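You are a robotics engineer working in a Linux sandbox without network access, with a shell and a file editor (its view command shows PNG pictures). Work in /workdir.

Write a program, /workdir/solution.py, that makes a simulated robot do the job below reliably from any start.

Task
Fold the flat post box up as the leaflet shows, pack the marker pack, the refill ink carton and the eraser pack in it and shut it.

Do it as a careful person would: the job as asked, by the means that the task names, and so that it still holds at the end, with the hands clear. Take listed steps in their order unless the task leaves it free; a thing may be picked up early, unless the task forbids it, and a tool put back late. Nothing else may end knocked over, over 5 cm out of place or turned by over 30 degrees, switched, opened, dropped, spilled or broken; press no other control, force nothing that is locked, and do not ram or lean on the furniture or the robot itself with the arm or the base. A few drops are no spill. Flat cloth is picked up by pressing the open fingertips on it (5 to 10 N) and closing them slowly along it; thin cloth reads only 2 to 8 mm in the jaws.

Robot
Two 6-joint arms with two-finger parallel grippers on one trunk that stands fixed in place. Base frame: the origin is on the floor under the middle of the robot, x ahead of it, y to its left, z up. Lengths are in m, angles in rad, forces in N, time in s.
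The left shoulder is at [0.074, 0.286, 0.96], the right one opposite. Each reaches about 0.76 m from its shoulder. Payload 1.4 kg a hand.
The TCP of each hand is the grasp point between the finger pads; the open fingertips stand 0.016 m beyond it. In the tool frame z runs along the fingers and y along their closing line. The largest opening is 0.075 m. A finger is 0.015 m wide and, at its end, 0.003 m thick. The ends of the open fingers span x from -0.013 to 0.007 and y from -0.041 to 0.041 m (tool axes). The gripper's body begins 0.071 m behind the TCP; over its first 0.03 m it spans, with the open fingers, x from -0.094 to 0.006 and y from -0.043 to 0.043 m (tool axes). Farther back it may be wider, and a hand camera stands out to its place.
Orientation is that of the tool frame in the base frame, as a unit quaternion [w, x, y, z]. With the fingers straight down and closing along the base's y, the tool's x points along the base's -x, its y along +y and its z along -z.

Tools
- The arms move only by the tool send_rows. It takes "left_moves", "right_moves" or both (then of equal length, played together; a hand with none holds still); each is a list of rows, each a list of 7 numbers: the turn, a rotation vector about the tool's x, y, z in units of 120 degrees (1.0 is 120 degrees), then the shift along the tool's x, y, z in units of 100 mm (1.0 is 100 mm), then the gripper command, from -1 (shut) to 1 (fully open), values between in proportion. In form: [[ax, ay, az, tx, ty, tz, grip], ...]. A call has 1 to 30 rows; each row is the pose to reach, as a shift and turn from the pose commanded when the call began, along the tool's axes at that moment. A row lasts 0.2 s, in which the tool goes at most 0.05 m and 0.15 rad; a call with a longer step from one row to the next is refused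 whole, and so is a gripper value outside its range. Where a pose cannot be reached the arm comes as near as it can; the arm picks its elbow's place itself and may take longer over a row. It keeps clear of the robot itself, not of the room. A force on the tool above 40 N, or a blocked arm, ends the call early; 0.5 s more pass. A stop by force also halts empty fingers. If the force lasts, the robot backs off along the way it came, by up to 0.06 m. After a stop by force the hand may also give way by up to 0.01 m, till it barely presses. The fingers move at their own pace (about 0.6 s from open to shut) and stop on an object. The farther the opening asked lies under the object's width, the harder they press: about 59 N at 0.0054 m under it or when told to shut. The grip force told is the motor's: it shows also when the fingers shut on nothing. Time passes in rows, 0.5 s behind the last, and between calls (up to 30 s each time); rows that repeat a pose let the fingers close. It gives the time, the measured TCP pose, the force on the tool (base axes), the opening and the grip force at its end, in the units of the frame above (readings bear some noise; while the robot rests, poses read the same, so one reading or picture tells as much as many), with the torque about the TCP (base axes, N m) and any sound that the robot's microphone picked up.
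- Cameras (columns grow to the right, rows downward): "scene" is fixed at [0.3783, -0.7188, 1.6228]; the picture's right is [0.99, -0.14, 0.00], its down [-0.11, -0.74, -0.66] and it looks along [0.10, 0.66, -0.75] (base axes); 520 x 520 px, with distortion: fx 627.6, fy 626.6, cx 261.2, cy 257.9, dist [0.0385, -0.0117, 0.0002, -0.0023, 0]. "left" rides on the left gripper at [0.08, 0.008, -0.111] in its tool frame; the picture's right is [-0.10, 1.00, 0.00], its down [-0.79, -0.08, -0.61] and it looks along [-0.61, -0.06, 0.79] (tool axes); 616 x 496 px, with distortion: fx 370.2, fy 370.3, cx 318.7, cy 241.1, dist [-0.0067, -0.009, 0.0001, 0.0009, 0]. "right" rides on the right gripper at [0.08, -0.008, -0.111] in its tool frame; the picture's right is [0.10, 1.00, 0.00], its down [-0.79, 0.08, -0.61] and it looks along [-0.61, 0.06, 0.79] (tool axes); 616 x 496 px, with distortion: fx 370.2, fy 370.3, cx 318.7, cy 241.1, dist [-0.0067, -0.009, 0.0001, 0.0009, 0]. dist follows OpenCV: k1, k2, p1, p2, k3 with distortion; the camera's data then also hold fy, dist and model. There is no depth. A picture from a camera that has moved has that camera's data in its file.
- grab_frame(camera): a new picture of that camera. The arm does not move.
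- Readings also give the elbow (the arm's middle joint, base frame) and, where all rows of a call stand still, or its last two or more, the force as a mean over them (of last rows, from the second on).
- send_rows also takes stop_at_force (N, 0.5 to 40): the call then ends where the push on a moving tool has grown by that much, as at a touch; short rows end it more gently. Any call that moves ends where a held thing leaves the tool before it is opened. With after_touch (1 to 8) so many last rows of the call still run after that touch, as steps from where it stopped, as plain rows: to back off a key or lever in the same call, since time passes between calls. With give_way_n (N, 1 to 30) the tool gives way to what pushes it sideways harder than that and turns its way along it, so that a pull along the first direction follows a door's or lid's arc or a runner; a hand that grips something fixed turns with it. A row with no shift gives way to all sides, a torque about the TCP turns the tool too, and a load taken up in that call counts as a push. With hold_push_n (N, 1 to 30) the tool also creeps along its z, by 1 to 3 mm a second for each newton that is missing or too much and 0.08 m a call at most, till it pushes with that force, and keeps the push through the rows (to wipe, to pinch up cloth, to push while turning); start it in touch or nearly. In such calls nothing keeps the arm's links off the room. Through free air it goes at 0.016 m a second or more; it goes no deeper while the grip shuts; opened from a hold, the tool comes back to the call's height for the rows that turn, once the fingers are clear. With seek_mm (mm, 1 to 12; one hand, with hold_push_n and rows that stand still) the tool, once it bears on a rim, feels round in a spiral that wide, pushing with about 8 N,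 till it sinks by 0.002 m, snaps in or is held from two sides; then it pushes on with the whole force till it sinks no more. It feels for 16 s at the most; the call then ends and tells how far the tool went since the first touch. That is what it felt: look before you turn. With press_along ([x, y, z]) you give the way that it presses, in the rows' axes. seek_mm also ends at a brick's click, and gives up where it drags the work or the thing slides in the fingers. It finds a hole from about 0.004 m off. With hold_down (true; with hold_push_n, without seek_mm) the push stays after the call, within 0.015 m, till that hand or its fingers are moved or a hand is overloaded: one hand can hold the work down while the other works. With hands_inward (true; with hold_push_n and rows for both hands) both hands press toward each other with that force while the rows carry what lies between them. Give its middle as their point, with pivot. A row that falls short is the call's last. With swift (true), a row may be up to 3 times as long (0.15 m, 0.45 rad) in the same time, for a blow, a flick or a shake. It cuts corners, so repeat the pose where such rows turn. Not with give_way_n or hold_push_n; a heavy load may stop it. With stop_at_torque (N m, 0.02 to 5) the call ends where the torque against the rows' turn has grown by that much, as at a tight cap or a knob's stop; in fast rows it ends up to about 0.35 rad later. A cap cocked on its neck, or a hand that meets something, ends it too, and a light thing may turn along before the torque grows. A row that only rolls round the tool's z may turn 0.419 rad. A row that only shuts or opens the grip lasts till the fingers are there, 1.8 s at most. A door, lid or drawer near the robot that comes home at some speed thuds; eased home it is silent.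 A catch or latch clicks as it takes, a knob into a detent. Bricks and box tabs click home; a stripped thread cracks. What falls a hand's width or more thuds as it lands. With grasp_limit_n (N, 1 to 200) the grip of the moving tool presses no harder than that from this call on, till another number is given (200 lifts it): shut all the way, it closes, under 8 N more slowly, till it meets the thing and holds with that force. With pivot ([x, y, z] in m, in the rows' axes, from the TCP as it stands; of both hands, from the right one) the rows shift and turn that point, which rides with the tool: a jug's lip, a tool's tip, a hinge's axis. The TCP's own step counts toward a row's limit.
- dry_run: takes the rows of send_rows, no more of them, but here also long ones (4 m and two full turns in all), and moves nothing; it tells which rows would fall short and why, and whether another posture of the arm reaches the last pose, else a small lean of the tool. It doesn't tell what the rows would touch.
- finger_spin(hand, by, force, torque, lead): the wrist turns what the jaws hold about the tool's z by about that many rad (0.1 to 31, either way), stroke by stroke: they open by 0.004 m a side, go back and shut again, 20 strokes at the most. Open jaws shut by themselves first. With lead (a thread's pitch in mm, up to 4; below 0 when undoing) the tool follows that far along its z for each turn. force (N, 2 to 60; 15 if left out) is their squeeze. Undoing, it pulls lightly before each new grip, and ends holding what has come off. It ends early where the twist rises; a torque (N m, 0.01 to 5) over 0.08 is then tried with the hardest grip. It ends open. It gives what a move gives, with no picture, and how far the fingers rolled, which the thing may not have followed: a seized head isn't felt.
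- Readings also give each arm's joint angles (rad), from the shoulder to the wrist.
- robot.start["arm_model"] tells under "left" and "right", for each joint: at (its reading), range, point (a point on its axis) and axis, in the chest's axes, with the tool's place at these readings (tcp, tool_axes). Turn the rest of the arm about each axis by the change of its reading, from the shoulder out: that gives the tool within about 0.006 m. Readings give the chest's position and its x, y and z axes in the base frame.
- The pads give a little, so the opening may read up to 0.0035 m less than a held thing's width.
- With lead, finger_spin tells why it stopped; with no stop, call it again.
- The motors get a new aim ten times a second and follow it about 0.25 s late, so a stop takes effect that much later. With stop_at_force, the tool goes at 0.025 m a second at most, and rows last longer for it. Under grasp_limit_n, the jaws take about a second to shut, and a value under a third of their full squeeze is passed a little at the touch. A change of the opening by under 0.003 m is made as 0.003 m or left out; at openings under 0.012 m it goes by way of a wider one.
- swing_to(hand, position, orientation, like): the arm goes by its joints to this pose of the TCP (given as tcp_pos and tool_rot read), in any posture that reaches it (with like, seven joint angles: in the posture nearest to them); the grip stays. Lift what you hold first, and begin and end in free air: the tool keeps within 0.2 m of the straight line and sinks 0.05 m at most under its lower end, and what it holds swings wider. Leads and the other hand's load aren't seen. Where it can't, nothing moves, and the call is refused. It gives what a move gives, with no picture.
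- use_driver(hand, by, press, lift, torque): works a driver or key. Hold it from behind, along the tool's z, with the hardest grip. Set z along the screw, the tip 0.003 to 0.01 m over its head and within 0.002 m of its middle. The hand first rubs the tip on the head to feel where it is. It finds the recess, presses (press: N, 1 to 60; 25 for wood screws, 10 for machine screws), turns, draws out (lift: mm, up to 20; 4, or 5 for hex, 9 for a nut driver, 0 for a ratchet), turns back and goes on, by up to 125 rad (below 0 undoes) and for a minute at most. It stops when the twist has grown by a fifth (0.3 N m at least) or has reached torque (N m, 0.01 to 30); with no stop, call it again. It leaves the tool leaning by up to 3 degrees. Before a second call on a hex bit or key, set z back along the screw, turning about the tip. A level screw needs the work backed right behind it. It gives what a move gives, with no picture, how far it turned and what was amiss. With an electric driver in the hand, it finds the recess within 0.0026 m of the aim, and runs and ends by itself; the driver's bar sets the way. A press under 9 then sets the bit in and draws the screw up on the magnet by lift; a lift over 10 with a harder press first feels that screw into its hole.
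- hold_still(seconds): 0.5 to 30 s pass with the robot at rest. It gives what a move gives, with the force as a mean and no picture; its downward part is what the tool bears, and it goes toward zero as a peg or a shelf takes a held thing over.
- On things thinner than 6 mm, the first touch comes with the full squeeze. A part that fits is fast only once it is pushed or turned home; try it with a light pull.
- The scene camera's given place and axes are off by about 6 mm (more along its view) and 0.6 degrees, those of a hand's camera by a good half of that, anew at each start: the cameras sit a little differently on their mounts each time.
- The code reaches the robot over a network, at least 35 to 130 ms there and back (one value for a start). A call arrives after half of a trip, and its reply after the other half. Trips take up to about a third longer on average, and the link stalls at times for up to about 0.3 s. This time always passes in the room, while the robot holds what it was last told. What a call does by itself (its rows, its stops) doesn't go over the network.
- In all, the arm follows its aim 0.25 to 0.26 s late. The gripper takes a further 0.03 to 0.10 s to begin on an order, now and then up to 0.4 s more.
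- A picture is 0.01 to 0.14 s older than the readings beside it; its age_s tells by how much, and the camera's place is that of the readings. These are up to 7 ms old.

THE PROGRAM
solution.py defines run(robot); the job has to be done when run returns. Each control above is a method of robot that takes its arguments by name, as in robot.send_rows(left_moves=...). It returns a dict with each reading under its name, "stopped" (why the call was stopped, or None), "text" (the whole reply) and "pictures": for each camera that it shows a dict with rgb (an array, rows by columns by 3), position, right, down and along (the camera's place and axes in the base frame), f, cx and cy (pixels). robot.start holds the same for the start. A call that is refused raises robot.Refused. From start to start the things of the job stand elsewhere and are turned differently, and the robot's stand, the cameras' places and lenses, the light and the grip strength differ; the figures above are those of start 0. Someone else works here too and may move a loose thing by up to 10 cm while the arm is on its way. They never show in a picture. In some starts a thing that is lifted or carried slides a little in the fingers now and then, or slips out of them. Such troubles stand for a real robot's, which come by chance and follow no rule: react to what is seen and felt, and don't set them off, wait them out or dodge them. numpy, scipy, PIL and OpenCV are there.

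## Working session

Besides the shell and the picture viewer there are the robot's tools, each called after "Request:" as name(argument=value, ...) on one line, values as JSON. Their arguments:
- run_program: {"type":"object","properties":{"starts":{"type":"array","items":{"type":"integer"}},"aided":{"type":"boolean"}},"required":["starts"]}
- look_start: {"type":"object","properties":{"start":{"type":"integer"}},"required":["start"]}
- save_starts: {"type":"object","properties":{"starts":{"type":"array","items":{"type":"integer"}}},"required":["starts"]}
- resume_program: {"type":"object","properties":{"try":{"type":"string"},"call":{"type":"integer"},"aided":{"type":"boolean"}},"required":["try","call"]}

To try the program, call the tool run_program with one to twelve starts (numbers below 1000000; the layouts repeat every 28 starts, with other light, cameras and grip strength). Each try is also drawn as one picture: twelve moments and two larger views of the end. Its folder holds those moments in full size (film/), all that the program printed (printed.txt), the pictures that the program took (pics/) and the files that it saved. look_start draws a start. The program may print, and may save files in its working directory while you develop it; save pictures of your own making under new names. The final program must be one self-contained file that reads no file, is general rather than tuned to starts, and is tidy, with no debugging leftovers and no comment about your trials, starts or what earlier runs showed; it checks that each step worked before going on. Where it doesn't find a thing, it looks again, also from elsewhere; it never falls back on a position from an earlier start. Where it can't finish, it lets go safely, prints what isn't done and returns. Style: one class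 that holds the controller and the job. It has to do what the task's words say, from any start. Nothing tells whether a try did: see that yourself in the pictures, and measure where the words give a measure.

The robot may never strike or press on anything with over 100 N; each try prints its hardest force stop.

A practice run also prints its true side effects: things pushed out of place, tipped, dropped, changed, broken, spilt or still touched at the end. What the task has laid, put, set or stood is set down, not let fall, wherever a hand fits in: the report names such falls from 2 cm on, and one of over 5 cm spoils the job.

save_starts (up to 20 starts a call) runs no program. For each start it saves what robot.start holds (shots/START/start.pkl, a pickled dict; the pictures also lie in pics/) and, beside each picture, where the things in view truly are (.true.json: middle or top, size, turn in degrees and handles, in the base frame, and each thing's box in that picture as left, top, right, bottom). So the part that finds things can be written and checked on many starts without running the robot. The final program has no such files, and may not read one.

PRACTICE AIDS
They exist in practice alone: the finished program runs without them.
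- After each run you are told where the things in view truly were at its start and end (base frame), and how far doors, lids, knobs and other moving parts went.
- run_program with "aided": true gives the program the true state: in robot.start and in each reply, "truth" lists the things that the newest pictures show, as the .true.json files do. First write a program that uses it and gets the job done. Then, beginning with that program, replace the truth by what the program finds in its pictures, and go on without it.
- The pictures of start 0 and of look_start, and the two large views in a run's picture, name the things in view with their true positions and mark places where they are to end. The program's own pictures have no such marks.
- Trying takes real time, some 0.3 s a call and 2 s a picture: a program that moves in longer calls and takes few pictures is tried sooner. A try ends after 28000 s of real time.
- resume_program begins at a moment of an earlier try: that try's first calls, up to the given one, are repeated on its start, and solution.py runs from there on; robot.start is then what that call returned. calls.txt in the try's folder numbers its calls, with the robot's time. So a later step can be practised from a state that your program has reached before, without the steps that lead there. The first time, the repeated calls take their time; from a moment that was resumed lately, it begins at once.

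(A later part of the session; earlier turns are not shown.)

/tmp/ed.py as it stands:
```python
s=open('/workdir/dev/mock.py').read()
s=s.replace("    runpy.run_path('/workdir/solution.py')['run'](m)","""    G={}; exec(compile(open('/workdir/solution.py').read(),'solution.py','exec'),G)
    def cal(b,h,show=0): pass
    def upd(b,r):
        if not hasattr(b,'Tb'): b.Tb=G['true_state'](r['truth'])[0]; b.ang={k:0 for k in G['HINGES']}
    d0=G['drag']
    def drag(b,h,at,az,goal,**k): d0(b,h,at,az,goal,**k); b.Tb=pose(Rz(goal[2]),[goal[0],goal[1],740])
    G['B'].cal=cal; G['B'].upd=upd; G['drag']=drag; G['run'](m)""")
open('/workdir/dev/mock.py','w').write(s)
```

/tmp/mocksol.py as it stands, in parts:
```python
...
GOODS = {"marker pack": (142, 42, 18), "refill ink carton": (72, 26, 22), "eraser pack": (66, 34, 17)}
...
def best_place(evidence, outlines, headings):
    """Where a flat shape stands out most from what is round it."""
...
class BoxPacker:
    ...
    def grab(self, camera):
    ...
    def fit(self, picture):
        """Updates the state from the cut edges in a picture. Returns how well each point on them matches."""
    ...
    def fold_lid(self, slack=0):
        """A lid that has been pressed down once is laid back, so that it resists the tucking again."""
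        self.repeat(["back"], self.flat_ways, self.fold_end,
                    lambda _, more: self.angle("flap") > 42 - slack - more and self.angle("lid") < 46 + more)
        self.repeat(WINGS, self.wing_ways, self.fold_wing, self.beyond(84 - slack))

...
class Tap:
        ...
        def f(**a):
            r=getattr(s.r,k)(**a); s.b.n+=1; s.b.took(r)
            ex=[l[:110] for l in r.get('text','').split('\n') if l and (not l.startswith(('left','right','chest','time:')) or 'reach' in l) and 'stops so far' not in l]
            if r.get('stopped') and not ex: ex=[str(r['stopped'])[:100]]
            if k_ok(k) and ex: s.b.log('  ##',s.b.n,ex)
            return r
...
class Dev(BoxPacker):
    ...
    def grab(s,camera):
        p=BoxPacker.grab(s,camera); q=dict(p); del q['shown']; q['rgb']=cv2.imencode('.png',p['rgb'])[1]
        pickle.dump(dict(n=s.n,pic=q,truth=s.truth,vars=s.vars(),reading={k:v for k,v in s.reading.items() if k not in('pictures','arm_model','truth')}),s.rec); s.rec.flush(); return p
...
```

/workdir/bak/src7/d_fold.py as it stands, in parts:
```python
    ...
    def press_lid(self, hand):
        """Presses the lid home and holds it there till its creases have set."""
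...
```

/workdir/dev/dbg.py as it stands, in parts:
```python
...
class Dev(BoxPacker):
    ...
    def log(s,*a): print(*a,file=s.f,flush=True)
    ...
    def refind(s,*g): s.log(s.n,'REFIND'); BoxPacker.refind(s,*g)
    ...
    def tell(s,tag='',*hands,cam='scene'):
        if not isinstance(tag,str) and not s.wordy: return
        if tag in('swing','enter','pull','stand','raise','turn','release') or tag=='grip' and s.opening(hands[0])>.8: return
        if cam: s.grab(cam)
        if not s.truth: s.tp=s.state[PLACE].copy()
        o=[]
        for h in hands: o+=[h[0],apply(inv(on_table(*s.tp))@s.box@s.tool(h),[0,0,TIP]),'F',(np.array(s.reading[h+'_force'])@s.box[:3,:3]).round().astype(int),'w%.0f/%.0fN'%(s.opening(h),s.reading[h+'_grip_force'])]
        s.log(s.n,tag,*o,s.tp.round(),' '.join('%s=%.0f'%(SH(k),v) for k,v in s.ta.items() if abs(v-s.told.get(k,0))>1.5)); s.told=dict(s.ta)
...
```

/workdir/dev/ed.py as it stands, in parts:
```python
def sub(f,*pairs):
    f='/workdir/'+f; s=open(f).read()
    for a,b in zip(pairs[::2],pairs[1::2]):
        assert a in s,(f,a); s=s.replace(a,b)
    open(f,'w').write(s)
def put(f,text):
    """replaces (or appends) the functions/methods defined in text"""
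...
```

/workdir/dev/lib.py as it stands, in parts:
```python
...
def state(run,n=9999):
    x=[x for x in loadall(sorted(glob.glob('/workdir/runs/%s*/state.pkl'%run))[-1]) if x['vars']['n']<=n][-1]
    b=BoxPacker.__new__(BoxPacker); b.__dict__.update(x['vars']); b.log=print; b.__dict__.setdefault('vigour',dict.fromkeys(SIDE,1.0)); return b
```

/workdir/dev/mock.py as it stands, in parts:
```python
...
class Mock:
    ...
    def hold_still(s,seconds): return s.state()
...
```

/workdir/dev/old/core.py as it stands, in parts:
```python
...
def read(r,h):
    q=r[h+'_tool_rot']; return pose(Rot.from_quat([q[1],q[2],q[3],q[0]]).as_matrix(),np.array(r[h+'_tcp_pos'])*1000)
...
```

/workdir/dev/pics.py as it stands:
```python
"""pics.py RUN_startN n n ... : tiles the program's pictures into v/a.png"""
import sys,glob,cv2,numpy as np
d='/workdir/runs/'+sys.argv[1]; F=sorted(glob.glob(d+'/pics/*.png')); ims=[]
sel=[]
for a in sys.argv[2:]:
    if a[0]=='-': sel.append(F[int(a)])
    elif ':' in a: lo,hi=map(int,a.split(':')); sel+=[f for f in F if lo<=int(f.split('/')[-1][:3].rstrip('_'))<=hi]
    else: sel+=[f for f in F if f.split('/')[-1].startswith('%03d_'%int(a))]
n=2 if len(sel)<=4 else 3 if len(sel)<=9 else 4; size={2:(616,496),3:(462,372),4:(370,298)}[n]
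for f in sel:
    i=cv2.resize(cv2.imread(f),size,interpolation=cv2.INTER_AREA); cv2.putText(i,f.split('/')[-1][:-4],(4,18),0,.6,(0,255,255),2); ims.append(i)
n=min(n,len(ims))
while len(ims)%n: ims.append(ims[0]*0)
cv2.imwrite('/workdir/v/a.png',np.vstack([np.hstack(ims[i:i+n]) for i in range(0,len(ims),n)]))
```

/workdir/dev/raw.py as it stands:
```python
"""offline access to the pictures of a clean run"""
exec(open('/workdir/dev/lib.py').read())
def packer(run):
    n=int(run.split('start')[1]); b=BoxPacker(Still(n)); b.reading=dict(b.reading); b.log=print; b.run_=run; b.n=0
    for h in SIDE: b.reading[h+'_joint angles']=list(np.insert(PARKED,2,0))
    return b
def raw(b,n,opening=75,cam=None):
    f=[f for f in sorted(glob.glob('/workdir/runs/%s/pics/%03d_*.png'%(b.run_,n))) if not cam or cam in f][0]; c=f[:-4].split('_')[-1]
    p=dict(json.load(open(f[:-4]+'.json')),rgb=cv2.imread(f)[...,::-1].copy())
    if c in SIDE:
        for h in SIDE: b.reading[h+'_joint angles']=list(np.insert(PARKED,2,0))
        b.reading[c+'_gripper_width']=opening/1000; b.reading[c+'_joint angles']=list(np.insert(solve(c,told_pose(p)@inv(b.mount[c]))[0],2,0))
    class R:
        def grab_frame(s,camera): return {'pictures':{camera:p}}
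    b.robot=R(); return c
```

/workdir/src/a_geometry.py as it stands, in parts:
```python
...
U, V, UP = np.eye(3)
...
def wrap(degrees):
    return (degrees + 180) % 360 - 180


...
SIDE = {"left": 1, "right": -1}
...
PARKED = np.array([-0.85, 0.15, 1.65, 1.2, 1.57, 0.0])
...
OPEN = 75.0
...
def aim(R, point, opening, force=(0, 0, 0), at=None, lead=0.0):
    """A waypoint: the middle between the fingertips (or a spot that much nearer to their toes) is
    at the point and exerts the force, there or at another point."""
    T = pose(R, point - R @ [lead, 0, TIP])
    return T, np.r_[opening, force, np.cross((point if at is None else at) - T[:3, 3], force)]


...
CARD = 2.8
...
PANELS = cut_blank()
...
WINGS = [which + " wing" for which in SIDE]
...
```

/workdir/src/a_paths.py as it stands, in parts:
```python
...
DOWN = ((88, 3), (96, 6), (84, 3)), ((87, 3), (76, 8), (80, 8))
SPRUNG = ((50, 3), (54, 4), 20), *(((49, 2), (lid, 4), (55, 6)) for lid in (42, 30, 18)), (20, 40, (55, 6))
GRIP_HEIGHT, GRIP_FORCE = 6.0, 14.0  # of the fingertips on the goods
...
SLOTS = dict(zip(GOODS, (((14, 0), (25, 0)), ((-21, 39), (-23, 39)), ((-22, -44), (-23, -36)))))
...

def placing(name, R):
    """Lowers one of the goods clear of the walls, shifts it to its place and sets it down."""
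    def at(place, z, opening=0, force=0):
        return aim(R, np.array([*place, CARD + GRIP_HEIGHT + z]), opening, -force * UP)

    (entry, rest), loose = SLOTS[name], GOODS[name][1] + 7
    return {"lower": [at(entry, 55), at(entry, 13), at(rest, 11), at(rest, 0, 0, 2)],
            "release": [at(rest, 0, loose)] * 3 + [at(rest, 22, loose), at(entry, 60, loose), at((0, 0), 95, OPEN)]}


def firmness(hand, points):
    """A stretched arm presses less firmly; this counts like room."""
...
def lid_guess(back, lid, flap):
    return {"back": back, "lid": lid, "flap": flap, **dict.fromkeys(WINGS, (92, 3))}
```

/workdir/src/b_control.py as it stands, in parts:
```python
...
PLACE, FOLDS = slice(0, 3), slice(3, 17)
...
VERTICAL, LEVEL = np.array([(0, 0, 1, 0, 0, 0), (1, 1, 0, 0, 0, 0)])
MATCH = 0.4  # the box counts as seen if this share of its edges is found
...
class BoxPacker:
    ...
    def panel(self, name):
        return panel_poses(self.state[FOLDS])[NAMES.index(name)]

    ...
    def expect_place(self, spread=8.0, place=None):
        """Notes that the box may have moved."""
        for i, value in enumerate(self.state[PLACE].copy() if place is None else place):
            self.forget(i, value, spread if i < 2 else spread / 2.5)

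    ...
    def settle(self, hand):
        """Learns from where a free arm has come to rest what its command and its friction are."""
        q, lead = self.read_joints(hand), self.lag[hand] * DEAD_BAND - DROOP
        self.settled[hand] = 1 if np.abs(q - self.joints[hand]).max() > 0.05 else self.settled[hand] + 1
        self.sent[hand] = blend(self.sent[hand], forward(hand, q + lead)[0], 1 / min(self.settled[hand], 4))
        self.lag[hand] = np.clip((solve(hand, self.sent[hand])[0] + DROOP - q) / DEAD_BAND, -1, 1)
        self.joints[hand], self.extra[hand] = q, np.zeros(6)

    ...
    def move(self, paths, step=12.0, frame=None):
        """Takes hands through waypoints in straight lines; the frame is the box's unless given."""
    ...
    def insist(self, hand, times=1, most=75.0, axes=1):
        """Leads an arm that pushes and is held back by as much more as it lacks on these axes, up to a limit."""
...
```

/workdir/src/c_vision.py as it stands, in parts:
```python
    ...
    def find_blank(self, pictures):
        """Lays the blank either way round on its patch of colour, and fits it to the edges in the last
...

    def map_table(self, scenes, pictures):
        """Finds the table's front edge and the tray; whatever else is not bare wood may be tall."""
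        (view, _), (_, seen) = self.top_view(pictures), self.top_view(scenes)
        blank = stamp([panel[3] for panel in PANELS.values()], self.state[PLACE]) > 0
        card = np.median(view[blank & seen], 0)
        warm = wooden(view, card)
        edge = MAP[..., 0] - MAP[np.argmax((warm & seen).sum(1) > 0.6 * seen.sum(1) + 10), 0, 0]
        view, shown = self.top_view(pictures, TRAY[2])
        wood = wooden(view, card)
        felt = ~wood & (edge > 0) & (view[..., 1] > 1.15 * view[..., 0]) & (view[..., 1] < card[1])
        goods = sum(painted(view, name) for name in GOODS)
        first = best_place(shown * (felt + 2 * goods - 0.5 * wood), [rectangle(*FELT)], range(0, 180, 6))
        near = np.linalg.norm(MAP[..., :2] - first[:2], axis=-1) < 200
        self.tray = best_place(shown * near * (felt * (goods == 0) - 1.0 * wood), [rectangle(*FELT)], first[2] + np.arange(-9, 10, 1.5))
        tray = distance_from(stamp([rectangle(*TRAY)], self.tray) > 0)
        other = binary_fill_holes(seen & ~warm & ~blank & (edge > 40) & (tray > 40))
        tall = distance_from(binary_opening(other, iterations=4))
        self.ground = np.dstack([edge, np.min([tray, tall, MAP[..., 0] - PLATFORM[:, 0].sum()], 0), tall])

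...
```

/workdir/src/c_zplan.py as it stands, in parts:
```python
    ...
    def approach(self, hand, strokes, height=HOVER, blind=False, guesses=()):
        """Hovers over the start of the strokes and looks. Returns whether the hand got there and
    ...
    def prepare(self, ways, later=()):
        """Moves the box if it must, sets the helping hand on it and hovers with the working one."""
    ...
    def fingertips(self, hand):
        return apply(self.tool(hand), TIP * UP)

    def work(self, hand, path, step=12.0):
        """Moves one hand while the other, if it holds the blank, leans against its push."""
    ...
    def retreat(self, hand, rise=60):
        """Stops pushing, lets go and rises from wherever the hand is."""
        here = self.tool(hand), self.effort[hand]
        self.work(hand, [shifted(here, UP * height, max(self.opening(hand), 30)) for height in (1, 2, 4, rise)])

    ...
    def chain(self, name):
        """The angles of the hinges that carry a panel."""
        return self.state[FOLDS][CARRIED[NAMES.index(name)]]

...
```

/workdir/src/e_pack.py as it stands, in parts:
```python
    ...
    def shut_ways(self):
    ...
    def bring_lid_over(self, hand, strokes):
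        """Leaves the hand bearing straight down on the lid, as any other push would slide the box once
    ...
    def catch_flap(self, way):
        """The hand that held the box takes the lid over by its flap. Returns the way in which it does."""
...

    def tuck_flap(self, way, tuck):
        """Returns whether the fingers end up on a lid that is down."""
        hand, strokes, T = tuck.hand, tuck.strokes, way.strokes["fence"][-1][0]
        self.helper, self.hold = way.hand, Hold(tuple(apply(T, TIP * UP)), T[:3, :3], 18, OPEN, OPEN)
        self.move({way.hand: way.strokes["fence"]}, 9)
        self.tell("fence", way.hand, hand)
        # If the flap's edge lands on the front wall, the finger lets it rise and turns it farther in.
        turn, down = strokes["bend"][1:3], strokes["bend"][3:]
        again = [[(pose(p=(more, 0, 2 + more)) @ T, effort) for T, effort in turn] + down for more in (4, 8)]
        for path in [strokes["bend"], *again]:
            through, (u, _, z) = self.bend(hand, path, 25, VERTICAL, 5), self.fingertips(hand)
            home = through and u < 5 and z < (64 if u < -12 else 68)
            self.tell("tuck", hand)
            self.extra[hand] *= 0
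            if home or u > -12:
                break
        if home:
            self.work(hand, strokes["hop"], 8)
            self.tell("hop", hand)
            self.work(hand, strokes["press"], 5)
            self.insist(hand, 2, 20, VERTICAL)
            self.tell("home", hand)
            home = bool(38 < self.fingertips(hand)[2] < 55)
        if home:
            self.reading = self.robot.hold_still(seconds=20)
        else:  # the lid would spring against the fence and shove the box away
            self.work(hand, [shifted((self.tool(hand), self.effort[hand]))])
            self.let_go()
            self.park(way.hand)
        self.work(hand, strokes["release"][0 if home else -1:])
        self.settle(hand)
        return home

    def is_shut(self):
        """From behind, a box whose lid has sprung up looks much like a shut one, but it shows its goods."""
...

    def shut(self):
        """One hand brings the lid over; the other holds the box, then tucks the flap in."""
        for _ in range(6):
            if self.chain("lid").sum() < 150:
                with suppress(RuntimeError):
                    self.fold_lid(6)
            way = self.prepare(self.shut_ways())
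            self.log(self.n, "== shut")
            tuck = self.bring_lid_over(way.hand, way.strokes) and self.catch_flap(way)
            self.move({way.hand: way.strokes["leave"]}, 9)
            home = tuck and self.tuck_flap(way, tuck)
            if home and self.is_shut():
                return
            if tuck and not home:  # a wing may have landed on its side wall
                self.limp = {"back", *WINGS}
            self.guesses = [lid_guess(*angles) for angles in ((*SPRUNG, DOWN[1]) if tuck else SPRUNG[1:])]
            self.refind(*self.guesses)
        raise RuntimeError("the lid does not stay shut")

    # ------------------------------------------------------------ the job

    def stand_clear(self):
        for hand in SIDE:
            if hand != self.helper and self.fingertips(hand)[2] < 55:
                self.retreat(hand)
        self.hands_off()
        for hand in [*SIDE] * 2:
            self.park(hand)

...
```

View /workdir/v/a.png

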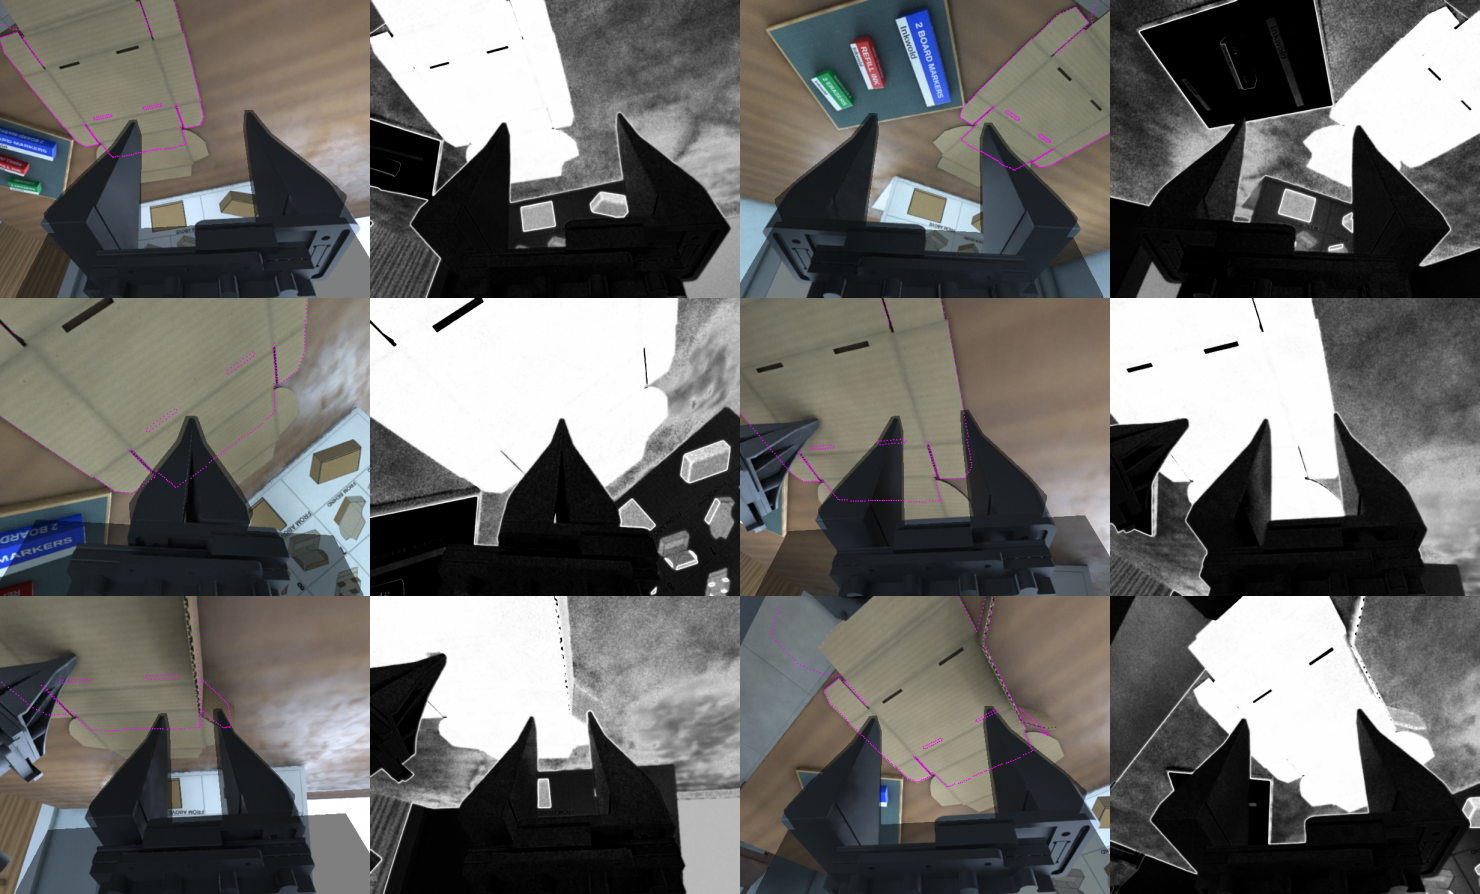

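```bash
cd /workdir; ls runs | sed 's/_start/ /' | sort -k2,2n -k1,1n | awk '{a[$2]=$1} END{for(k in a) print a[k]"_start"k}' | sort -t t -k3,3n | tr '\n' ' '; echo; ls shots/13 shots/13/pics; cat shots/13/pics/*scene.true.json | head -50; ls dev; ls runs/100_start3*/pics | head -20
```

```text
095_start0 082_start1 077_start2 095_start3 092_start4 095_start5 096_start6 091_start7 094_start8 096_start9 097_start10 097_start11 098_start12 098_start13 099_start14 098_start15 099_start16 099_start17 103_start18 104_start19 099_start20 095_start21 104_start22 104_start23 098_start24 104_start25 104_start26 104_start27 105_start28 105_start29 105_start30 105_start31 105_start32 105_start33 105_start34 106_start35 106_start36 106_start37 106_start38 106_start39 106_start40 106_start41 107_start42 107_start43 107_start44 108_start45 107_start46 107_start47 107_start48 107_start49 105_start50 109_start51 109_start52 109_start53 109_start54 109_start55 109_start56 109_start57 109_start58 109_start59 106_start60 109_start61 109_start62 110_start63 110_start64 110_start65 110_start66 110_start67 110_start68 110_start69 110_start70 110_start71 110_start72 109_start78 110_start79 110_start84 
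shots/13:
pics
start.pkl

shots/13/pics:
000_left.json
000_left.png
000_left.true.json
000_right.json
000_right.png
000_right.true.json
000_scene.json
000_scene.png
000_scene.true.json
{"time_s": 0.0, "things": [{"name": "flat post box", "centre": [0.387, 0.05, 0.741], "size": [0.183, 0.123, 0.003], "yaw": -99.0, "tilt": 0, "foot_top_z": [0.74, 0.743], "box": [242, 295, 335, 378]}, {"name": "marker pack", "centre": [0.403, -0.199, 0.758], "size": [0.142, 0.042, 0.018], "yaw": 42.0, "tilt": 0, "foot_top_z": [0.749, 0.767], "box": [283, 241, 342, 268]}, {"name": "flat post box inside", "top": [0.389, 0.05, 0.743], "size": [0.156, 0.086], "yaw": -99.0}, {"name": "refill ink carton", "centre": [0.442, -0.276, 0.76], "size": [0.072, 0.026, 0.022], "yaw": 35.0, "tilt": 0, "foot_top_z": [0.749, 0.771], "box": [290, 227, 317, 241]}, {"name": "eraser pack", "centre": [0.517, -0.318, 0.757], "size": [0.066, 0.034, 0.017], "yaw": 47.0, "tilt": 0, "foot_top_z": [0.749, 0.766], "box": [268, 211, 295, 228]}, {"name": "flat post box wall top", "centre": [0.276, 0.069, 0.741], "moves": "turns", "axis": [0.16, 0.99, 0.0], "pivot": [0.279, 0.068, 0.741], "now": -0.0, "shut_open": [90.0, 0.0], "box": [326, 322, 360, 389]}, {"name": "flat post box inner wall", "centre": [0.249, 0.073, 0.741], "handles": [[0.234, 0.076, 0.741]], "moves": "turns", "axis": [0.16, 0.99, 0.0], "pivot": [0.272, 0.07, 0.741], "now": -0.0, "shut_open": [90.0, 0.0], "box": [329, 324, 382, 398]}, {"name": "flat post box front wall", "centre": [0.303, 0.065, 0.741], "moves": "turns", "axis": [0.16, 0.99, 0.0], "pivot": [0.327, 0.061, 0.741], "now": -0.0, "shut_open": [90.0, 0.0], "box": [300, 313, 358, 389]}, {"name": "flat post box right front ear", "centre": [0.282, -0.049, 0.741], "handles": [[0.26, -0.041, 0.741]],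 "moves": "turns", "axis": [0.16, 0.99, 0.0], "pivot": [0.311, -0.055, 0.741], "now": -0.0, "shut_open": [90.0, 0.0], "box": [335, 300, 367, 322]}, {"name": "flat post box left front ear", "centre": [0.32, 0.179, 0.741], "handles": [[0.296, 0.173, 0.741]], "moves": "turns", "axis": [0.16, 0.99, 0.0], "pivot": [0.349, 0.175, 0.741], "now": -0.0, "shut_open": [90.0, 0.0], "box": [288, 378, 329, 407]}, {"name": "flat post box right side", "centre": [0.368, -0.064, 0.741], "moves": "turns", "axis": [-0.99, 0.16, 0.0], "pivot": [0.372, -0.04, 0.741], "now": 0.0, "shut_open": [90.0, 0.0], "box": [284, 283, 342, 313]}, {"name": "flat post box left side", "centre": [0.406, 0.164, 0.741], "moves": "turns", "axis": [0.99, -0.16, 0.0], "pivot": [0.402, 0.141, 0.741], "now": 0.0, "shut_open": [90.0, 0.0], "box": [230, 353, 299, 398]}, {"name": "flat post box back wall", "centre": [0.472, 0.036, 0.741], "moves": "turns", "axis": [-0.16, -0.99, 0.0], "pivot": [0.448, 0.04, 0.741], "now": -0.0, "shut_open": [90.0, 0.0], "box": [221, 288, 283, 353]}, {"name": "flat post box right back ear", "centre": [0.452, -0.078, 0.741], "handles": [[0.473, -0.077, 0.741]], "moves": "turns", "axis": [-0.16, -0.99, 0.0], "pivot": [0.426, -0.074, 0.741], "now": 0.0, "shut_open": [90.0, 0.0], "box": [264, 278, 293, 295]}, {"name": "flat post box left back ear", "centre": [0.49, 0.15, 0.741], "handles": [[0.509, 0.137, 0.741]], "moves": "turns", "axis": [-0.16, -0.99, 0.0], "pivot": [0.464, 0.155, 0.741], "now": 0.0, "shut_open": [90.0, 0.0], "box": [209, 343, 243, 371]}, {"name": "flat post box lid", "centre": [0.551, 0.023, 0.741], "moves": "turns", "axis": [-0.16, -0.99, 0.0], "pivot": [0.495, 0.032, 0.741], "now": -0.0, "shut_open": [90.0, 0.0], "box": [176, 273, 263, 342]}]}board.py
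board2.py
crop.py
dbg.py
ed.py
feas.py
final.py
gaps.py
lg.py
lg.sh
lib.py
mk.sh
mock.py
mockall.sh
old
ortho.npy
ortho.py
pics.py
prises.py
raw.py
show.py
spots.py
t2.py
t3.py
t4.py
t5.py
t_ajar.py
t_catch.py
t_goods.py
t_map.py
t_survey.py
t_tray.py
tail.py
tips.py
tq.py
track.py
x.py
y.py
y2.py
y_front.py
y_roll.py
z.pyls: cannot access 'runs/100_start3*/pics': No such file or directory
```

```bash
cd /workdir; cat > /tmp/t_flip.py <<'E'
exec(open('/workdir/dev/raw.py').read())
import re
runs={}
for r in sorted(os.listdir('/workdir/runs')):
    m=re.match(r'(\d+)_start(\d+)$',r)
    if m and int(m[1])>=77:
        F=sorted(glob.glob('/workdir/runs/%s/pics/*.png'%r)); F=[f for f in F if not f.split('/')[-1].startswith('000')]
        if [f[:-4].split('_')[-1] for f in F[:5]]==['scene']*3+['left','right']: runs[int(m[2])]=(r,[int(f.split('/')[-1][:3]) for f in F[:5]])
def load(r,ns):
    b=packer(r); pics=[]
    for n,sw in zip(ns,(-.85,-.3,.3,.3,.3)):
        c=raw(b,n)
        for h in SIDE:
            if h!=c: b.reading[h+'_joint angles']=list(np.insert(np.r_[sw,PARKED[1:]],2,0))
        pics.append(b.grab(c))
    return b,pics
def truth(k):
    t=[x for f in glob.glob('/workdir/shots/%d/pics/*.true.json'%(k%28)) for x in json.load(open(f))['things']]
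    w=[x for x in t if x['name']=='flat post box inside'] 
    c=[x for x in t if x['name']=='flat post box'][0]
    return np.r_[np.array(c['centre'][:2])*1000,c['yaw']+90]
if __name__=='__main__':
  for k in sorted(runs)[int(sys.argv[1])::2]:
    b,pictures=load(*runs[k]); T=truth(k)
    evidence, outlines = sum(map(b.card_seen, pictures)), [panel[3] for panel in PANELS.values()]
    first, before = best_place(evidence, outlines, range(-180, 180, 4)), (b.state, b.doubt)
    out=[]
    for place in (first, best_place(evidence, outlines, first[2] + np.arange(160, 201, 4)), first+(0,0,180)):
        b.state, b.doubt = map(np.copy, before); b.expect_place(14, place)
        sc=[(b.fit(p)-MATCH).sum() for p in pictures[-3:]]
        d=b.state[PLACE]-T; out.append('%5.0f (%4.0f,%4.0f,%4.0f)'%(sum(sc),d[0],d[1],wrap(d[2])))
    print(k,*out,flush=True)
E
(OMP_NUM_THREADS=1 python /tmp/t_flip.py 0 > /tmp/f0.txt 2>&1 &  OMP_NUM_THREADS=1 python /tmp/t_flip.py 1 > /tmp/f1.txt 2>&1; wait); sort -n /tmp/f0.txt /tmp/f1.txt
```

```text
14   411 (   2,  -1,  -0)     1 (  95,  43,-179)   143 (   1,  -5, 180)
16   278 (  -4,   2,  -1)    18 (  85,  47, 177)    68 (  -7,  -1, 178)
17   322 (  -1,  -4,  -1)    19 ( -40,  90, 177)   115 (  -0,  -8, 180)
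18   432 (  -2,  -1,   0)     9 (  84, -29,-180)   129 (  -5,   1,-180)
19   458 (  -3,   2,  -0)    -1 (  85,  23,-179)   125 (  -9,  -0,-180)
20   447 (   0,  -3,   0)    22 ( -15, 100, 175)    94 (   1,  -8,-180)
22   430 (   2,   3,  -0)    19 (  64,  70, 178)   111 (   0,  -1, 180)
23   329 (   1,  -3,  -0)     4 (  28,  91,-176)    88 (   0, -11, 180)
25   468 (   3,   0,   0)     3 (  50,  80,-176)    77 (   2,  -3,-179)
26   291 (  11,  -3,  -1)    13 ( 120,  12, 175)    62 (   5,  -4, 179)
27   444 (   0,  -2,  -1)    29 (  85,   2, 176)   113 (  -5,  -5, 179)
28   505 (   8,   1,  -0)    10 (  99,  -3, 178)   155 (   4,  -1, 179)
29   463 (  -2,   6,   0)     7 (  54,  84,-176)   101 (  -6,   4,-180)
30   330 (   7,   1,  -0)    -1 (  93,  38,-176)    54 (   1,   2,-180)
31   381 (  -0,   2,  -0)    -1 (  86,  39,-180)    83 (  -5,  -1, 180)
32   514 (   6,  -1,   0)     1 (  -7,  91, 179)    78 (   6,  -8,-180)
33   458 (  -3,   0,   0)    -1 (  93, -24,-178)   166 (  -6,   2,-179)
34   372 (   9,   4,   0)     2 (  78,  71,-179)    73 (   6,   3,-180)
35   393 (  -5,   0,  -0)     5 (  73,  43, 178)   128 (  -9,  -4, 180)
36   403 (   6,   0,   0)    -1 ( 106,   6,-175)    97 (   4,   1,-179)
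37   383 (  -4,  -2,   0)    13 (  85, -26, 177)   122 (  -3,  -2,-180)
38   262 (  -0,   1,   1)    -1 ( 110, -21, 165)    52 (  -0,   2,-178)
39   402 (  -3,   2,  -1)    20 (  96, -22, 177)   152 (  -6,   3, 179)
40   491 (  -4,  -5,  -1)    -1 ( 102,  18, 176)   127 (  -5,  -6, 179)
41   498 (  -4,   1,  -1)    28 (  85, -10,-179)   215 (  -8,   1, 179)
42   417 (  -2,  -0,  -0)    -1 (  83,  53,-179)   130 (  -6,  -2, 180)
43   313 (   2,  -3,   0)    12 (  98,   6,-180)    54 (   8,  -4, 178)
44   422 (   4,  -4,  -1)    -1 ( 102,  33, 179)   107 (   1,  -5, 179)
45   258 (   1,  -4,  -2)    25 ( -16, 109, 178)    76 (   1,  -5, 180)
46   430 (  -2,  -3,  -1)    14 (  84, -28, 180)   124 (  -4,  -2, 179)
47   433 (  -5,   3,   0)    -1 (  89,  15,-179)   140 ( -10,   2,-180)
48   429 (  -1,  -2,   0)    27 ( -44, 115, 178)   116 (  -2,  -7, 180)
49   458 (   3,  -3,  -1)    -1 ( 108,   0,-176)   138 (   0,  -4, 180)
50   440 (   4,   4,  -0)    -1 (  35,  82,-178)   103 (   2,   0, 180)
51   242 (   0,   5,  -0)     4 (  29,  93,-177)    74 (  -0,  -0, 180)
52   396 (  -5,  -1,  -0)    11 ( -70,  68, 177)   127 (  -1,  -5, 180)
53   387 (   7,  -1,  -0)    18 (  69,  85, 177)    60 (   5,  -2, 180)
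54   247 (   9,  -4,  -0)     7 (  92,   3, 179)    32 (   4,  -6, 180)
55   432 (   2,   1,  -1)    19 (  88,   7, 178)   114 (  -2,  -2, 179)
56   535 (   7,  -1,  -0)    -1 (  99,   8,-178)   156 (   2,  -2, 180)
57   424 (  -1,  -1,   0)    80 (  15,  14, 180)   100 (  -7,  -7, 180)
58   304 (   5,  -5,   0)    -1 (  85,  26,-176)    69 ( -10,  -6,-179)
59   258 (   1,   5,   0)     4 (  93,  59, 174)    49 (  -2,   1,-180)
60   488 (   9,  -2,   0)     6 (  -9,  96, 176)    93 (  11, -13,-179)
61   465 (  -3,   0,   0)   191 (  -6,   2,-180)   191 (  -6,   2,-180)
62   394 (  10,   3,   1)    -1 (  78,  70,-179)    86 (   4,   3,-180)
63   391 (  -3,  -3,  -0)    -1 (  80,  40,-180)   106 (  -8,  -9,-180)
64   291 (   6,  -1,   1)    14 ( 107,   7, 179)    64 (   1,  -1,-177)
65   465 (  -4,  -2,   0)    12 (  95, -24,-176)   165 (  -3,  -1,-179)
66   342 (  -1,   4,   0)    -1 (  90, -21, 177)    93 (  -8,   5,-180)
67   466 (  -3,   3,  -1)    -1 (  96, -19,-178)   129 (  -6,   4, 179)
68   513 (  -9,  -1,  -1)    -1 (  94,  18, 176)   162 ( -14,  -1, 179)
69   181 (   6,  -2, 179)   404 (  -9,   1,  -0)   404 (   2,  -1,  -0)
70   362 (  -1,   1,  -0)    -1 (  91,  65,-163)    88 (  -5,  -1, 180)
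71   283 (   2,  -2,   0)     8 (  92,   7, 177)    76 (  -1,  -0, 180)
72   396 (  -2,  -0,  -1)    -1 (  94,  29,-177)   101 (  -6,  -1, 179)
78   486 (   1,   3,   0)    -1 (  31,  78,-178)   132 (  -2,  -2,-180)
79   333 (  -1,  -1,  -0)     6 (  26,  93,-177)   103 (  -1,  -6,-180)
84   474 (   3,   3,   0)    -1 (  91,  20,-178)   169 (  -2,   2,-180)
```

```bash
cd /workdir; cat dev/ed.py; cat > /tmp/e1.py <<'E'
exec(open('/workdir/dev/ed.py').read())
import re
p='/workdir/src/c_vision.py'; s=open(p).read()
a=s.index('        first, before = best_place(evidence, outlines, range(-180, 180, 4))'); b=s.index('    def map_table')
s=s[:a]+'''        first, before, fits = best_place(evidence, outlines, range(-180, 180, 4)), (self.state, self.doubt), []
        for place in (first, first + (0, 0, 180), best_place(evidence, outlines, first[2] + np.arange(160, 201, 4))):
            self.state, self.doubt = map(np.copy, before)
            self.expect_place(14, place)
            fits.append((sum((self.fit(picture) - MATCH).sum() for picture in pictures[-3:]), self.state, self.doubt))
        score, self.state, self.doubt = max((150, *before), *fits, key=itemgetter(0))
        return score > 150

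'''+s[b:]
open(p,'w').write(s)
E
python /tmp/e1.py; cat > /tmp/t2.py <<'E'
exec(open('/tmp/t_flip.py').read().split("if __name__")[0])
for k in (69,61,57,41):
    b,p=load(*runs[k]); print(k,b.find_blank(p),b.state[PLACE],truth(k))
E
python /tmp/t2.py; python dev/pics.py 110_start66 468:540
```

```text
def sub(f,*pairs):
    f='/workdir/'+f; s=open(f).read()
    for a,b in zip(pairs[::2],pairs[1::2]):
        assert a in s,(f,a); s=s.replace(a,b)
    open(f,'w').write(s)
def put(f,text):
    """replaces (or appends) the functions/methods defined in text"""
    import re
    f='/workdir/'+f; s=open(f).read(); text=text.strip('\n')+'\n'; ind=re.match(' *',text).group()
    for part in re.split(r'(?m)^(?=%sdef )'%ind,text)[1:]:
        name=re.match(r' *def (\w+)',part).group(1); part=part.rstrip('\n')+'\n'; gap='\n' if ind else '\n\n'
        m=re.search(r'(?m)^%sdef %s\(.*\n(?:\n*%s .*\n)*'%(ind,name,ind),s)
        s=s[:m.start()]+part+s[m.end():] if m else s.rstrip('\n')+'\n'+gap+part+gap
    open(f,'w').write(s)
def drop(f,*names):
    import re
    f='/workdir/'+f; s=open(f).read()
    for name in names:
        m=re.search(r'(?m)^( *)def %s\(.*\n(?:\n*\1 .*\n)*\n*'%name,s); s=s[:m.start()]+s[m.end():]
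    open(f,'w').write(s)
69 True [389.1  49.2 350.5] [387.  50.  -9.]
61 True [423.8 128.5 -18. ] [427. 128. -18.]
57 True [451.1 173.3  61.2] [452. 174.  61.]
41 True [382.6  50.9  -9.5] [387.  50.  -9.]
```

View /workdir/v/a.png

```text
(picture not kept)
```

```bash
cd /workdir; cat > /tmp/e2.py <<'E'
exec(open('/workdir/dev/ed.py').read())
put('src/a_paths.py','''
def placing(name, R):
    """Lowers one of the goods well clear of the walls, shifts it past the others to its place and sets it down."""
    def at(place, z, opening=0, force=0):
        return aim(R, np.array([*place, CARD + GRIP_HEIGHT + z]), opening, -force * UP)

    (entry, rest), loose = SLOTS[name], GOODS[name][1] + 7
    middle = np.multiply(entry, (1, 0.5))
    return {"lower": [at(middle, 55), at(middle, 33), at(entry, 31), at(entry, 13), at(rest, 11), at(rest, 0, 0, 2)],
            "release": [at(rest, 0, loose)] * 3 + [at(rest, 22, loose), at(entry, 60, loose), at((0, 0), 95, OPEN)]}
''')
sub('src/e_pack.py','''            self.tell("hop", hand)
            self.work(hand, strokes["press"], 5)
            self.insist(hand, 2, 20, VERTICAL)
            self.tell("home", hand)
            home = bool(38 < self.fingertips(hand)[2] < 55)
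        if home:
            self.reading = self.robot.hold_still(seconds=20)
        else:  # the lid would spring against the fence and shove the box away
''','''            self.tell("hop", hand)
            home = self.press_lid(tuck, 20)
        if not home:  # the lid would spring against the fence and shove the box away
''','''    def tuck_flap(self, way, tuck):
''','''    def press_lid(self, tuck, lead):
        """Returns whether the lid goes all the way down; if so, it is kept there till its creases have eased."""
        self.work(tuck.hand, tuck.strokes["press"], 5)
        self.insist(tuck.hand, 3, lead, VERTICAL)
        self.tell("home", tuck.hand)
        if not 38 < self.fingertips(tuck.hand)[2] < 55:
            return False
        self.reading = self.robot.hold_still(seconds=20)
        return True

    def tuck_flap(self, way, tuck):
''')
sub('src/e_pack.py','self.insist(tuck.hand, 3, lead, VERTICAL)','self.insist(tuck.hand, 2, lead, VERTICAL)')
put('src/e_pack.py','''
    def shut(self):
        """One hand brings the lid over; the other holds the box, then tucks the flap in."""
        tuck = None
        for _ in range(7):
            if not (tuck and self.chain("lid").sum() > 150):
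                with suppress(RuntimeError):
                    self.fold_lid(6)
                way = self.prepare(self.shut_ways())
                self.log(self.n, "== shut")
                tuck = self.bring_lid_over(way.hand, way.strokes) and self.catch_flap(way)
                self.move({way.hand: way.strokes["leave"]}, 9)
                home = tuck and self.tuck_flap(way, tuck)
            elif home := self.approach(tuck.hand, {"press": tuck.strokes["press"]}, 75, True):
                # The flap is in, but the lid stands ajar. Fingers that sink into the box show that it is open after all.
                self.log(self.n, "== press again")
                home, sunk = self.press_lid(tuck, 45), self.fingertips(tuck.hand)[2] < 38
                self.retreat(tuck.hand, 80)
                self.settle(tuck.hand)
                tuck = None if sunk else tuck
            if home and self.is_shut():
                return
            if tuck and not home:  # a wing may have landed on its side wall
                self.limp = {"back", *WINGS}
            self.guesses = [lid_guess(*angles) for angles in ((*SPRUNG, DOWN[1]) if tuck else SPRUNG[1:])]
            self.refind(*self.guesses)
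        raise RuntimeError("the lid does not stay shut")
''')
E
python /tmp/e2.py; sed -n '/def press_lid/,/# -.*the job/p' src/e_pack.py; cat dev/show.py | head -30; cat dev/dbg.py | head -60
```

```text
    def press_lid(self, tuck, lead):
        """Returns whether the lid goes all the way down; if so, it is kept there till its creases have eased."""
        self.work(tuck.hand, tuck.strokes["press"], 5)
        self.insist(tuck.hand, 2, lead, VERTICAL)
        self.tell("home", tuck.hand)
        if not 38 < self.fingertips(tuck.hand)[2] < 55:
            return False
        self.reading = self.robot.hold_still(seconds=20)
        return True

    def tuck_flap(self, way, tuck):
        """Returns whether the fingers end up on a lid that is down."""
        hand, strokes, T = tuck.hand, tuck.strokes, way.strokes["fence"][-1][0]
        self.helper, self.hold = way.hand, Hold(tuple(apply(T, TIP * UP)), T[:3, :3], 18, OPEN, OPEN)
        self.move({way.hand: way.strokes["fence"]}, 9)
        self.tell("fence", way.hand, hand)
        # If the flap's edge lands on the front wall, the finger lets it rise and turns it farther in.
        turn, down = strokes["bend"][1:3], strokes["bend"][3:]
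        again = [[(pose(p=(more, 0, 2 + more)) @ T, effort) for T, effort in turn] + down for more in (4, 8)]
        for path in [strokes["bend"], *again]:
            through, (u, _, z) = self.bend(hand, path, 25, VERTICAL, 5), self.fingertips(hand)
            home = through and u < 5 and z < (64 if u < -12 else 68)
            self.tell("tuck", hand)
            self.extra[hand] *= 0
            if home or u > -12:
                break
        if home:
            self.work(hand, strokes["hop"], 8)
            self.tell("hop", hand)
            home = self.press_lid(tuck, 20)
        if not home:  # the lid would spring against the fence and shove the box away
            self.work(hand, [shifted((self.tool(hand), self.effort[hand]))])
            self.let_go()
            self.park(way.hand)
        self.work(hand, strokes["release"][0 if home else -1:])
        self.settle(hand)
        return home

    def is_shut(self):
        """From behind, a box whose lid has sprung up looks much like a shut one, but it shows its goods."""
        self.hands_off()
        hand = "left" if self.box[1, 3] > 0 else "right"
        self.peer(hand, self.box[:3, 3])
        picture = self.grab(hand)
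        if any(self.spot(name, picture) and self.boxed(name) for name in GOODS):
            return False
        self.refind(*(lid_guess(*angles) for angles in (*DOWN, *SPRUNG[:2])))
        return self.chain("lid").sum() > 173

    def shut(self):
        """One hand brings the lid over; the other holds the box, then tucks the flap in."""
        tuck = None
        for _ in range(7):
            if not (tuck and self.chain("lid").sum() > 150):
                with suppress(RuntimeError):
                    self.fold_lid(6)
                way = self.prepare(self.shut_ways())
                self.log(self.n, "== shut")
                tuck = self.bring_lid_over(way.hand, way.strokes) and self.catch_flap(way)
                self.move({way.hand: way.strokes["leave"]}, 9)
                home = tuck and self.tuck_flap(way, tuck)
            elif home := self.approach(tuck.hand, {"press": tuck.strokes["press"]}, 75, True):
                # The flap is in, but the lid stands ajar. Fingers that sink into the box show that it is open after all.
                self.log(self.n, "== press again")
                home, sunk = self.press_lid(tuck, 45), self.fingertips(tuck.hand)[2] < 38
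                self.retreat(tuck.hand, 80)
                self.settle(tuck.hand)
                tuck = None if sunk else tuck
            if home and self.is_shut():
                return
            if tuck and not home:  # a wing may have landed on its side wall
                self.limp = {"back", *WINGS}
            self.guesses = [lid_guess(*angles) for angles in ((*SPRUNG, DOWN[1]) if tuck else SPRUNG[1:])]
            self.refind(*self.guesses)
        raise RuntimeError("the lid does not stay shut")

    # ------------------------------------------------------------ the job
"""show.py run n [n ...] : tiles recorded pictures (n+ : with overlay before the fit) into v/a.png"""
exec(open('/workdir/dev/lib.py').read())
def recs(run):
    run=sorted(glob.glob('/workdir/runs/%s*'%(run if run!='-' else '')))[-1]; return {r['n']:r for r in loadall(run+'/rec.pkl')}
def revive(r):
    b=BoxPacker.__new__(BoxPacker); b.__dict__.update(copy.deepcopy(r['vars'])); b.reading=r['reading']; p=dict(r['pic'],rgb=cv2.imdecode(r['pic']['rgb'],1)); p['shown']=b.unhidden(p,b.camera_pose(p)); return b,p
if __name__=='__main__' and sys.argv[0].endswith('show.py'):
    P=recs(sys.argv[1]); ims=[]
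    if len(sys.argv)<3: print(*['%d%s'%(n,r['pic']['camera'][0]) for n,r in P.items()])
    for a in sys.argv[2:]:
        b,p=revive(P[int(a.rstrip('+f'))])
        if a[-1]=='f': b.fit(p)
        ims.append(overlay(b,p) if a[-1] in '+f' else p['rgb'])
    if ims: tile(ims,2 if len(ims)<5 else 3,(616,496) if len(ims)<3 else (462,372))

import pickle, copy, glob, time
np.set_printoptions(precision=1, suppress=True, linewidth=200)
TN={'inner wall':'inner','wall top':'top','front wall':'front','back wall':'back','left lid wing':'left wing','right lid wing':'right wing','lid flap':'flap'}
SH=lambda n:''.join(w[0] for w in n.split()) if ' ' in n else n
def true_state(truth):
    T={TN.get(t['name'][14:],t['name'][14:]):t for t in truth if t['name'].startswith('flat post box')}; ang={k:t['now'] for k,t in T.items() if k in HINGES}
    if '' not in T: return None,ang
    b=T['']; PP=panel_poses([ang.get(h,0) for h in HINGES]); A=[[0,0,1.4]]; Q=[np.array(b['centre'])*1000]
    for k in ang:
        if 'ear' not in k and 'wing' not in k and all(h in ang for h in HINGES if carries(h,k)): A.append(apply(PP[NAMES.index(k)],PANELS[k][1])); Q.append(np.array(T[k]['pivot'])*1000)
    A,Q=np.array(A),np.array(Q); a,q=A-A.mean(0),Q-Q.mean(0); y=np.radians(b['yaw']+90)
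    yaw=np.degrees(np.arctan2((a[:,0]*q[:,1]-a[:,1]*q[:,0]).sum()+3000*np.sin(y),(a[:,:2]*q[:,:2]).sum()+3000*np.cos(y))); p=Q.mean(0)-rot(UP,yaw)@A.mean(0); ang['tilt']=b['tilt']
    return np.array([p[0],p[1],yaw]),ang
class Tap:
    """counts calls, keeps the truth"""
    def __init__(s,robot,b): s.r=robot; s.b=b; s.start=robot.start; s.Refused=getattr(robot,'Refused',KeyError)
    def __getattr__(s,k):
        def f(**a):
            r=getattr(s.r,k)(**a); s.b.n+=1; s.b.took(r)
            ex=[l[:110] for l in r.get('text','').split('\n') if l and (not l.startswith(('left','right','chest','time:')) or 'reach' in l) and 'stops so far' not in l]
            if r.get('stopped') and not ex: ex=[str(r['stopped'])[:100]]
            if k_ok(k) and ex: s.b.log('  ##',s.b.n,ex)
            return r
        k_ok=lambda k:k!='grab_frame'
        return f
class Dev(BoxPacker):
    wordy=False; picture=None; load=(); guesses=(); clicks=0; told={}; cheat=False; quiet=False
    def __init__(s,robot):
        s.n=0; s.tp=None; s.ta={}; s.truth=None; s.f=open('log.txt','w'); s.rec=open('rec.pkl','wb'); s.sf=open('state.pkl','wb'); st=robot.start
        if st['time']>0.5:
            s.robot=Tap(robot,s); s.reading=st
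            for f in sorted(glob.glob('/workdir/runs/*/state.pkl'))[::-1]:
                S=[x for x in loadall(f) if 'q' in x and abs(x['time']-st['time'])<8 and max(np.abs(s.read_joints(h)-x['q'][h]).max() for h in SIDE)<.006]
                if S: x=min(S[::-1],key=lambda x:round(abs(x['time']-st['time']),1)); s.__dict__.update(x['vars']); s.n=len([l for l in open(f[:-9]+'calls.txt') if float(l.split()[1])<=st['time']+.01]) if 'pictures' in st else s.n; s.log('resumed',f[14:-10],s.n); s.upgrade(); break
            else: raise Exception('NO STATE')
        else: BoxPacker.__init__(s,Tap(robot,s))
        s.took(st)
    def upgrade(s):
        if 'extra' not in s.__dict__: s.extra={h:np.zeros(6) for h in SIDE}
        s.__dict__.setdefault('limp',set()); s.__dict__.setdefault('vigour',dict.fromkeys(SIDE,1.0))
        if s.hold is None: s.helper=None
        elif isinstance(s.hold[0],str): s.helper,s.hold=s.hold[0],Hold((*s.hold[1],CARD),s.hold[2],20,0)
    def vars(s): return {k:v for k,v in s.__dict__.items() if k not in('robot','reading','f','rec','sf','truth','picture')}
    def mark(s): pickle.dump(dict(time=s.reading['time'],q={h:s.read_joints(h) for h in SIDE},vars=s.vars()),s.sf); s.sf.flush()
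    def log(s,*a): print(*a,file=s.f,flush=True)
    def took(s,r):
        if r.get('truth'):
            s.truth=r['truth']; p,a=true_state(r['truth']); s.ta.update(a); s.fresh=a
            if p is not None: s.tp=p
    def play(s,*a):
        r=BoxPacker.play(s,*a); s.mark(); return r
    def grab(s,camera):
        p=BoxPacker.grab(s,camera); q=dict(p); del q['shown']; q['rgb']=cv2.imencode('.png',p['rgb'])[1]
        pickle.dump(dict(n=s.n,pic=q,truth=s.truth,vars=s.vars(),reading={k:v for k,v in s.reading.items() if k not in('pictures','arm_model','truth')}),s.rec); s.rec.flush(); return p
    def spot(s,k,p):
        ok=BoxPacker.spot(s,k,p); t=[t for t in s.truth or [] if t['name']==k]; o=[]
        if t:
            P=np.r_[np.array(t[0]['centre'][:2])*1000,t[0]['yaw']]; q=apply(inv(on_table(*s.tp)),np.array(t[0]['centre'])*1000)
            if ok: e=s.goods[k]-P; e[2]=wrap(2*e[2])/2; o=[e.round()]
```

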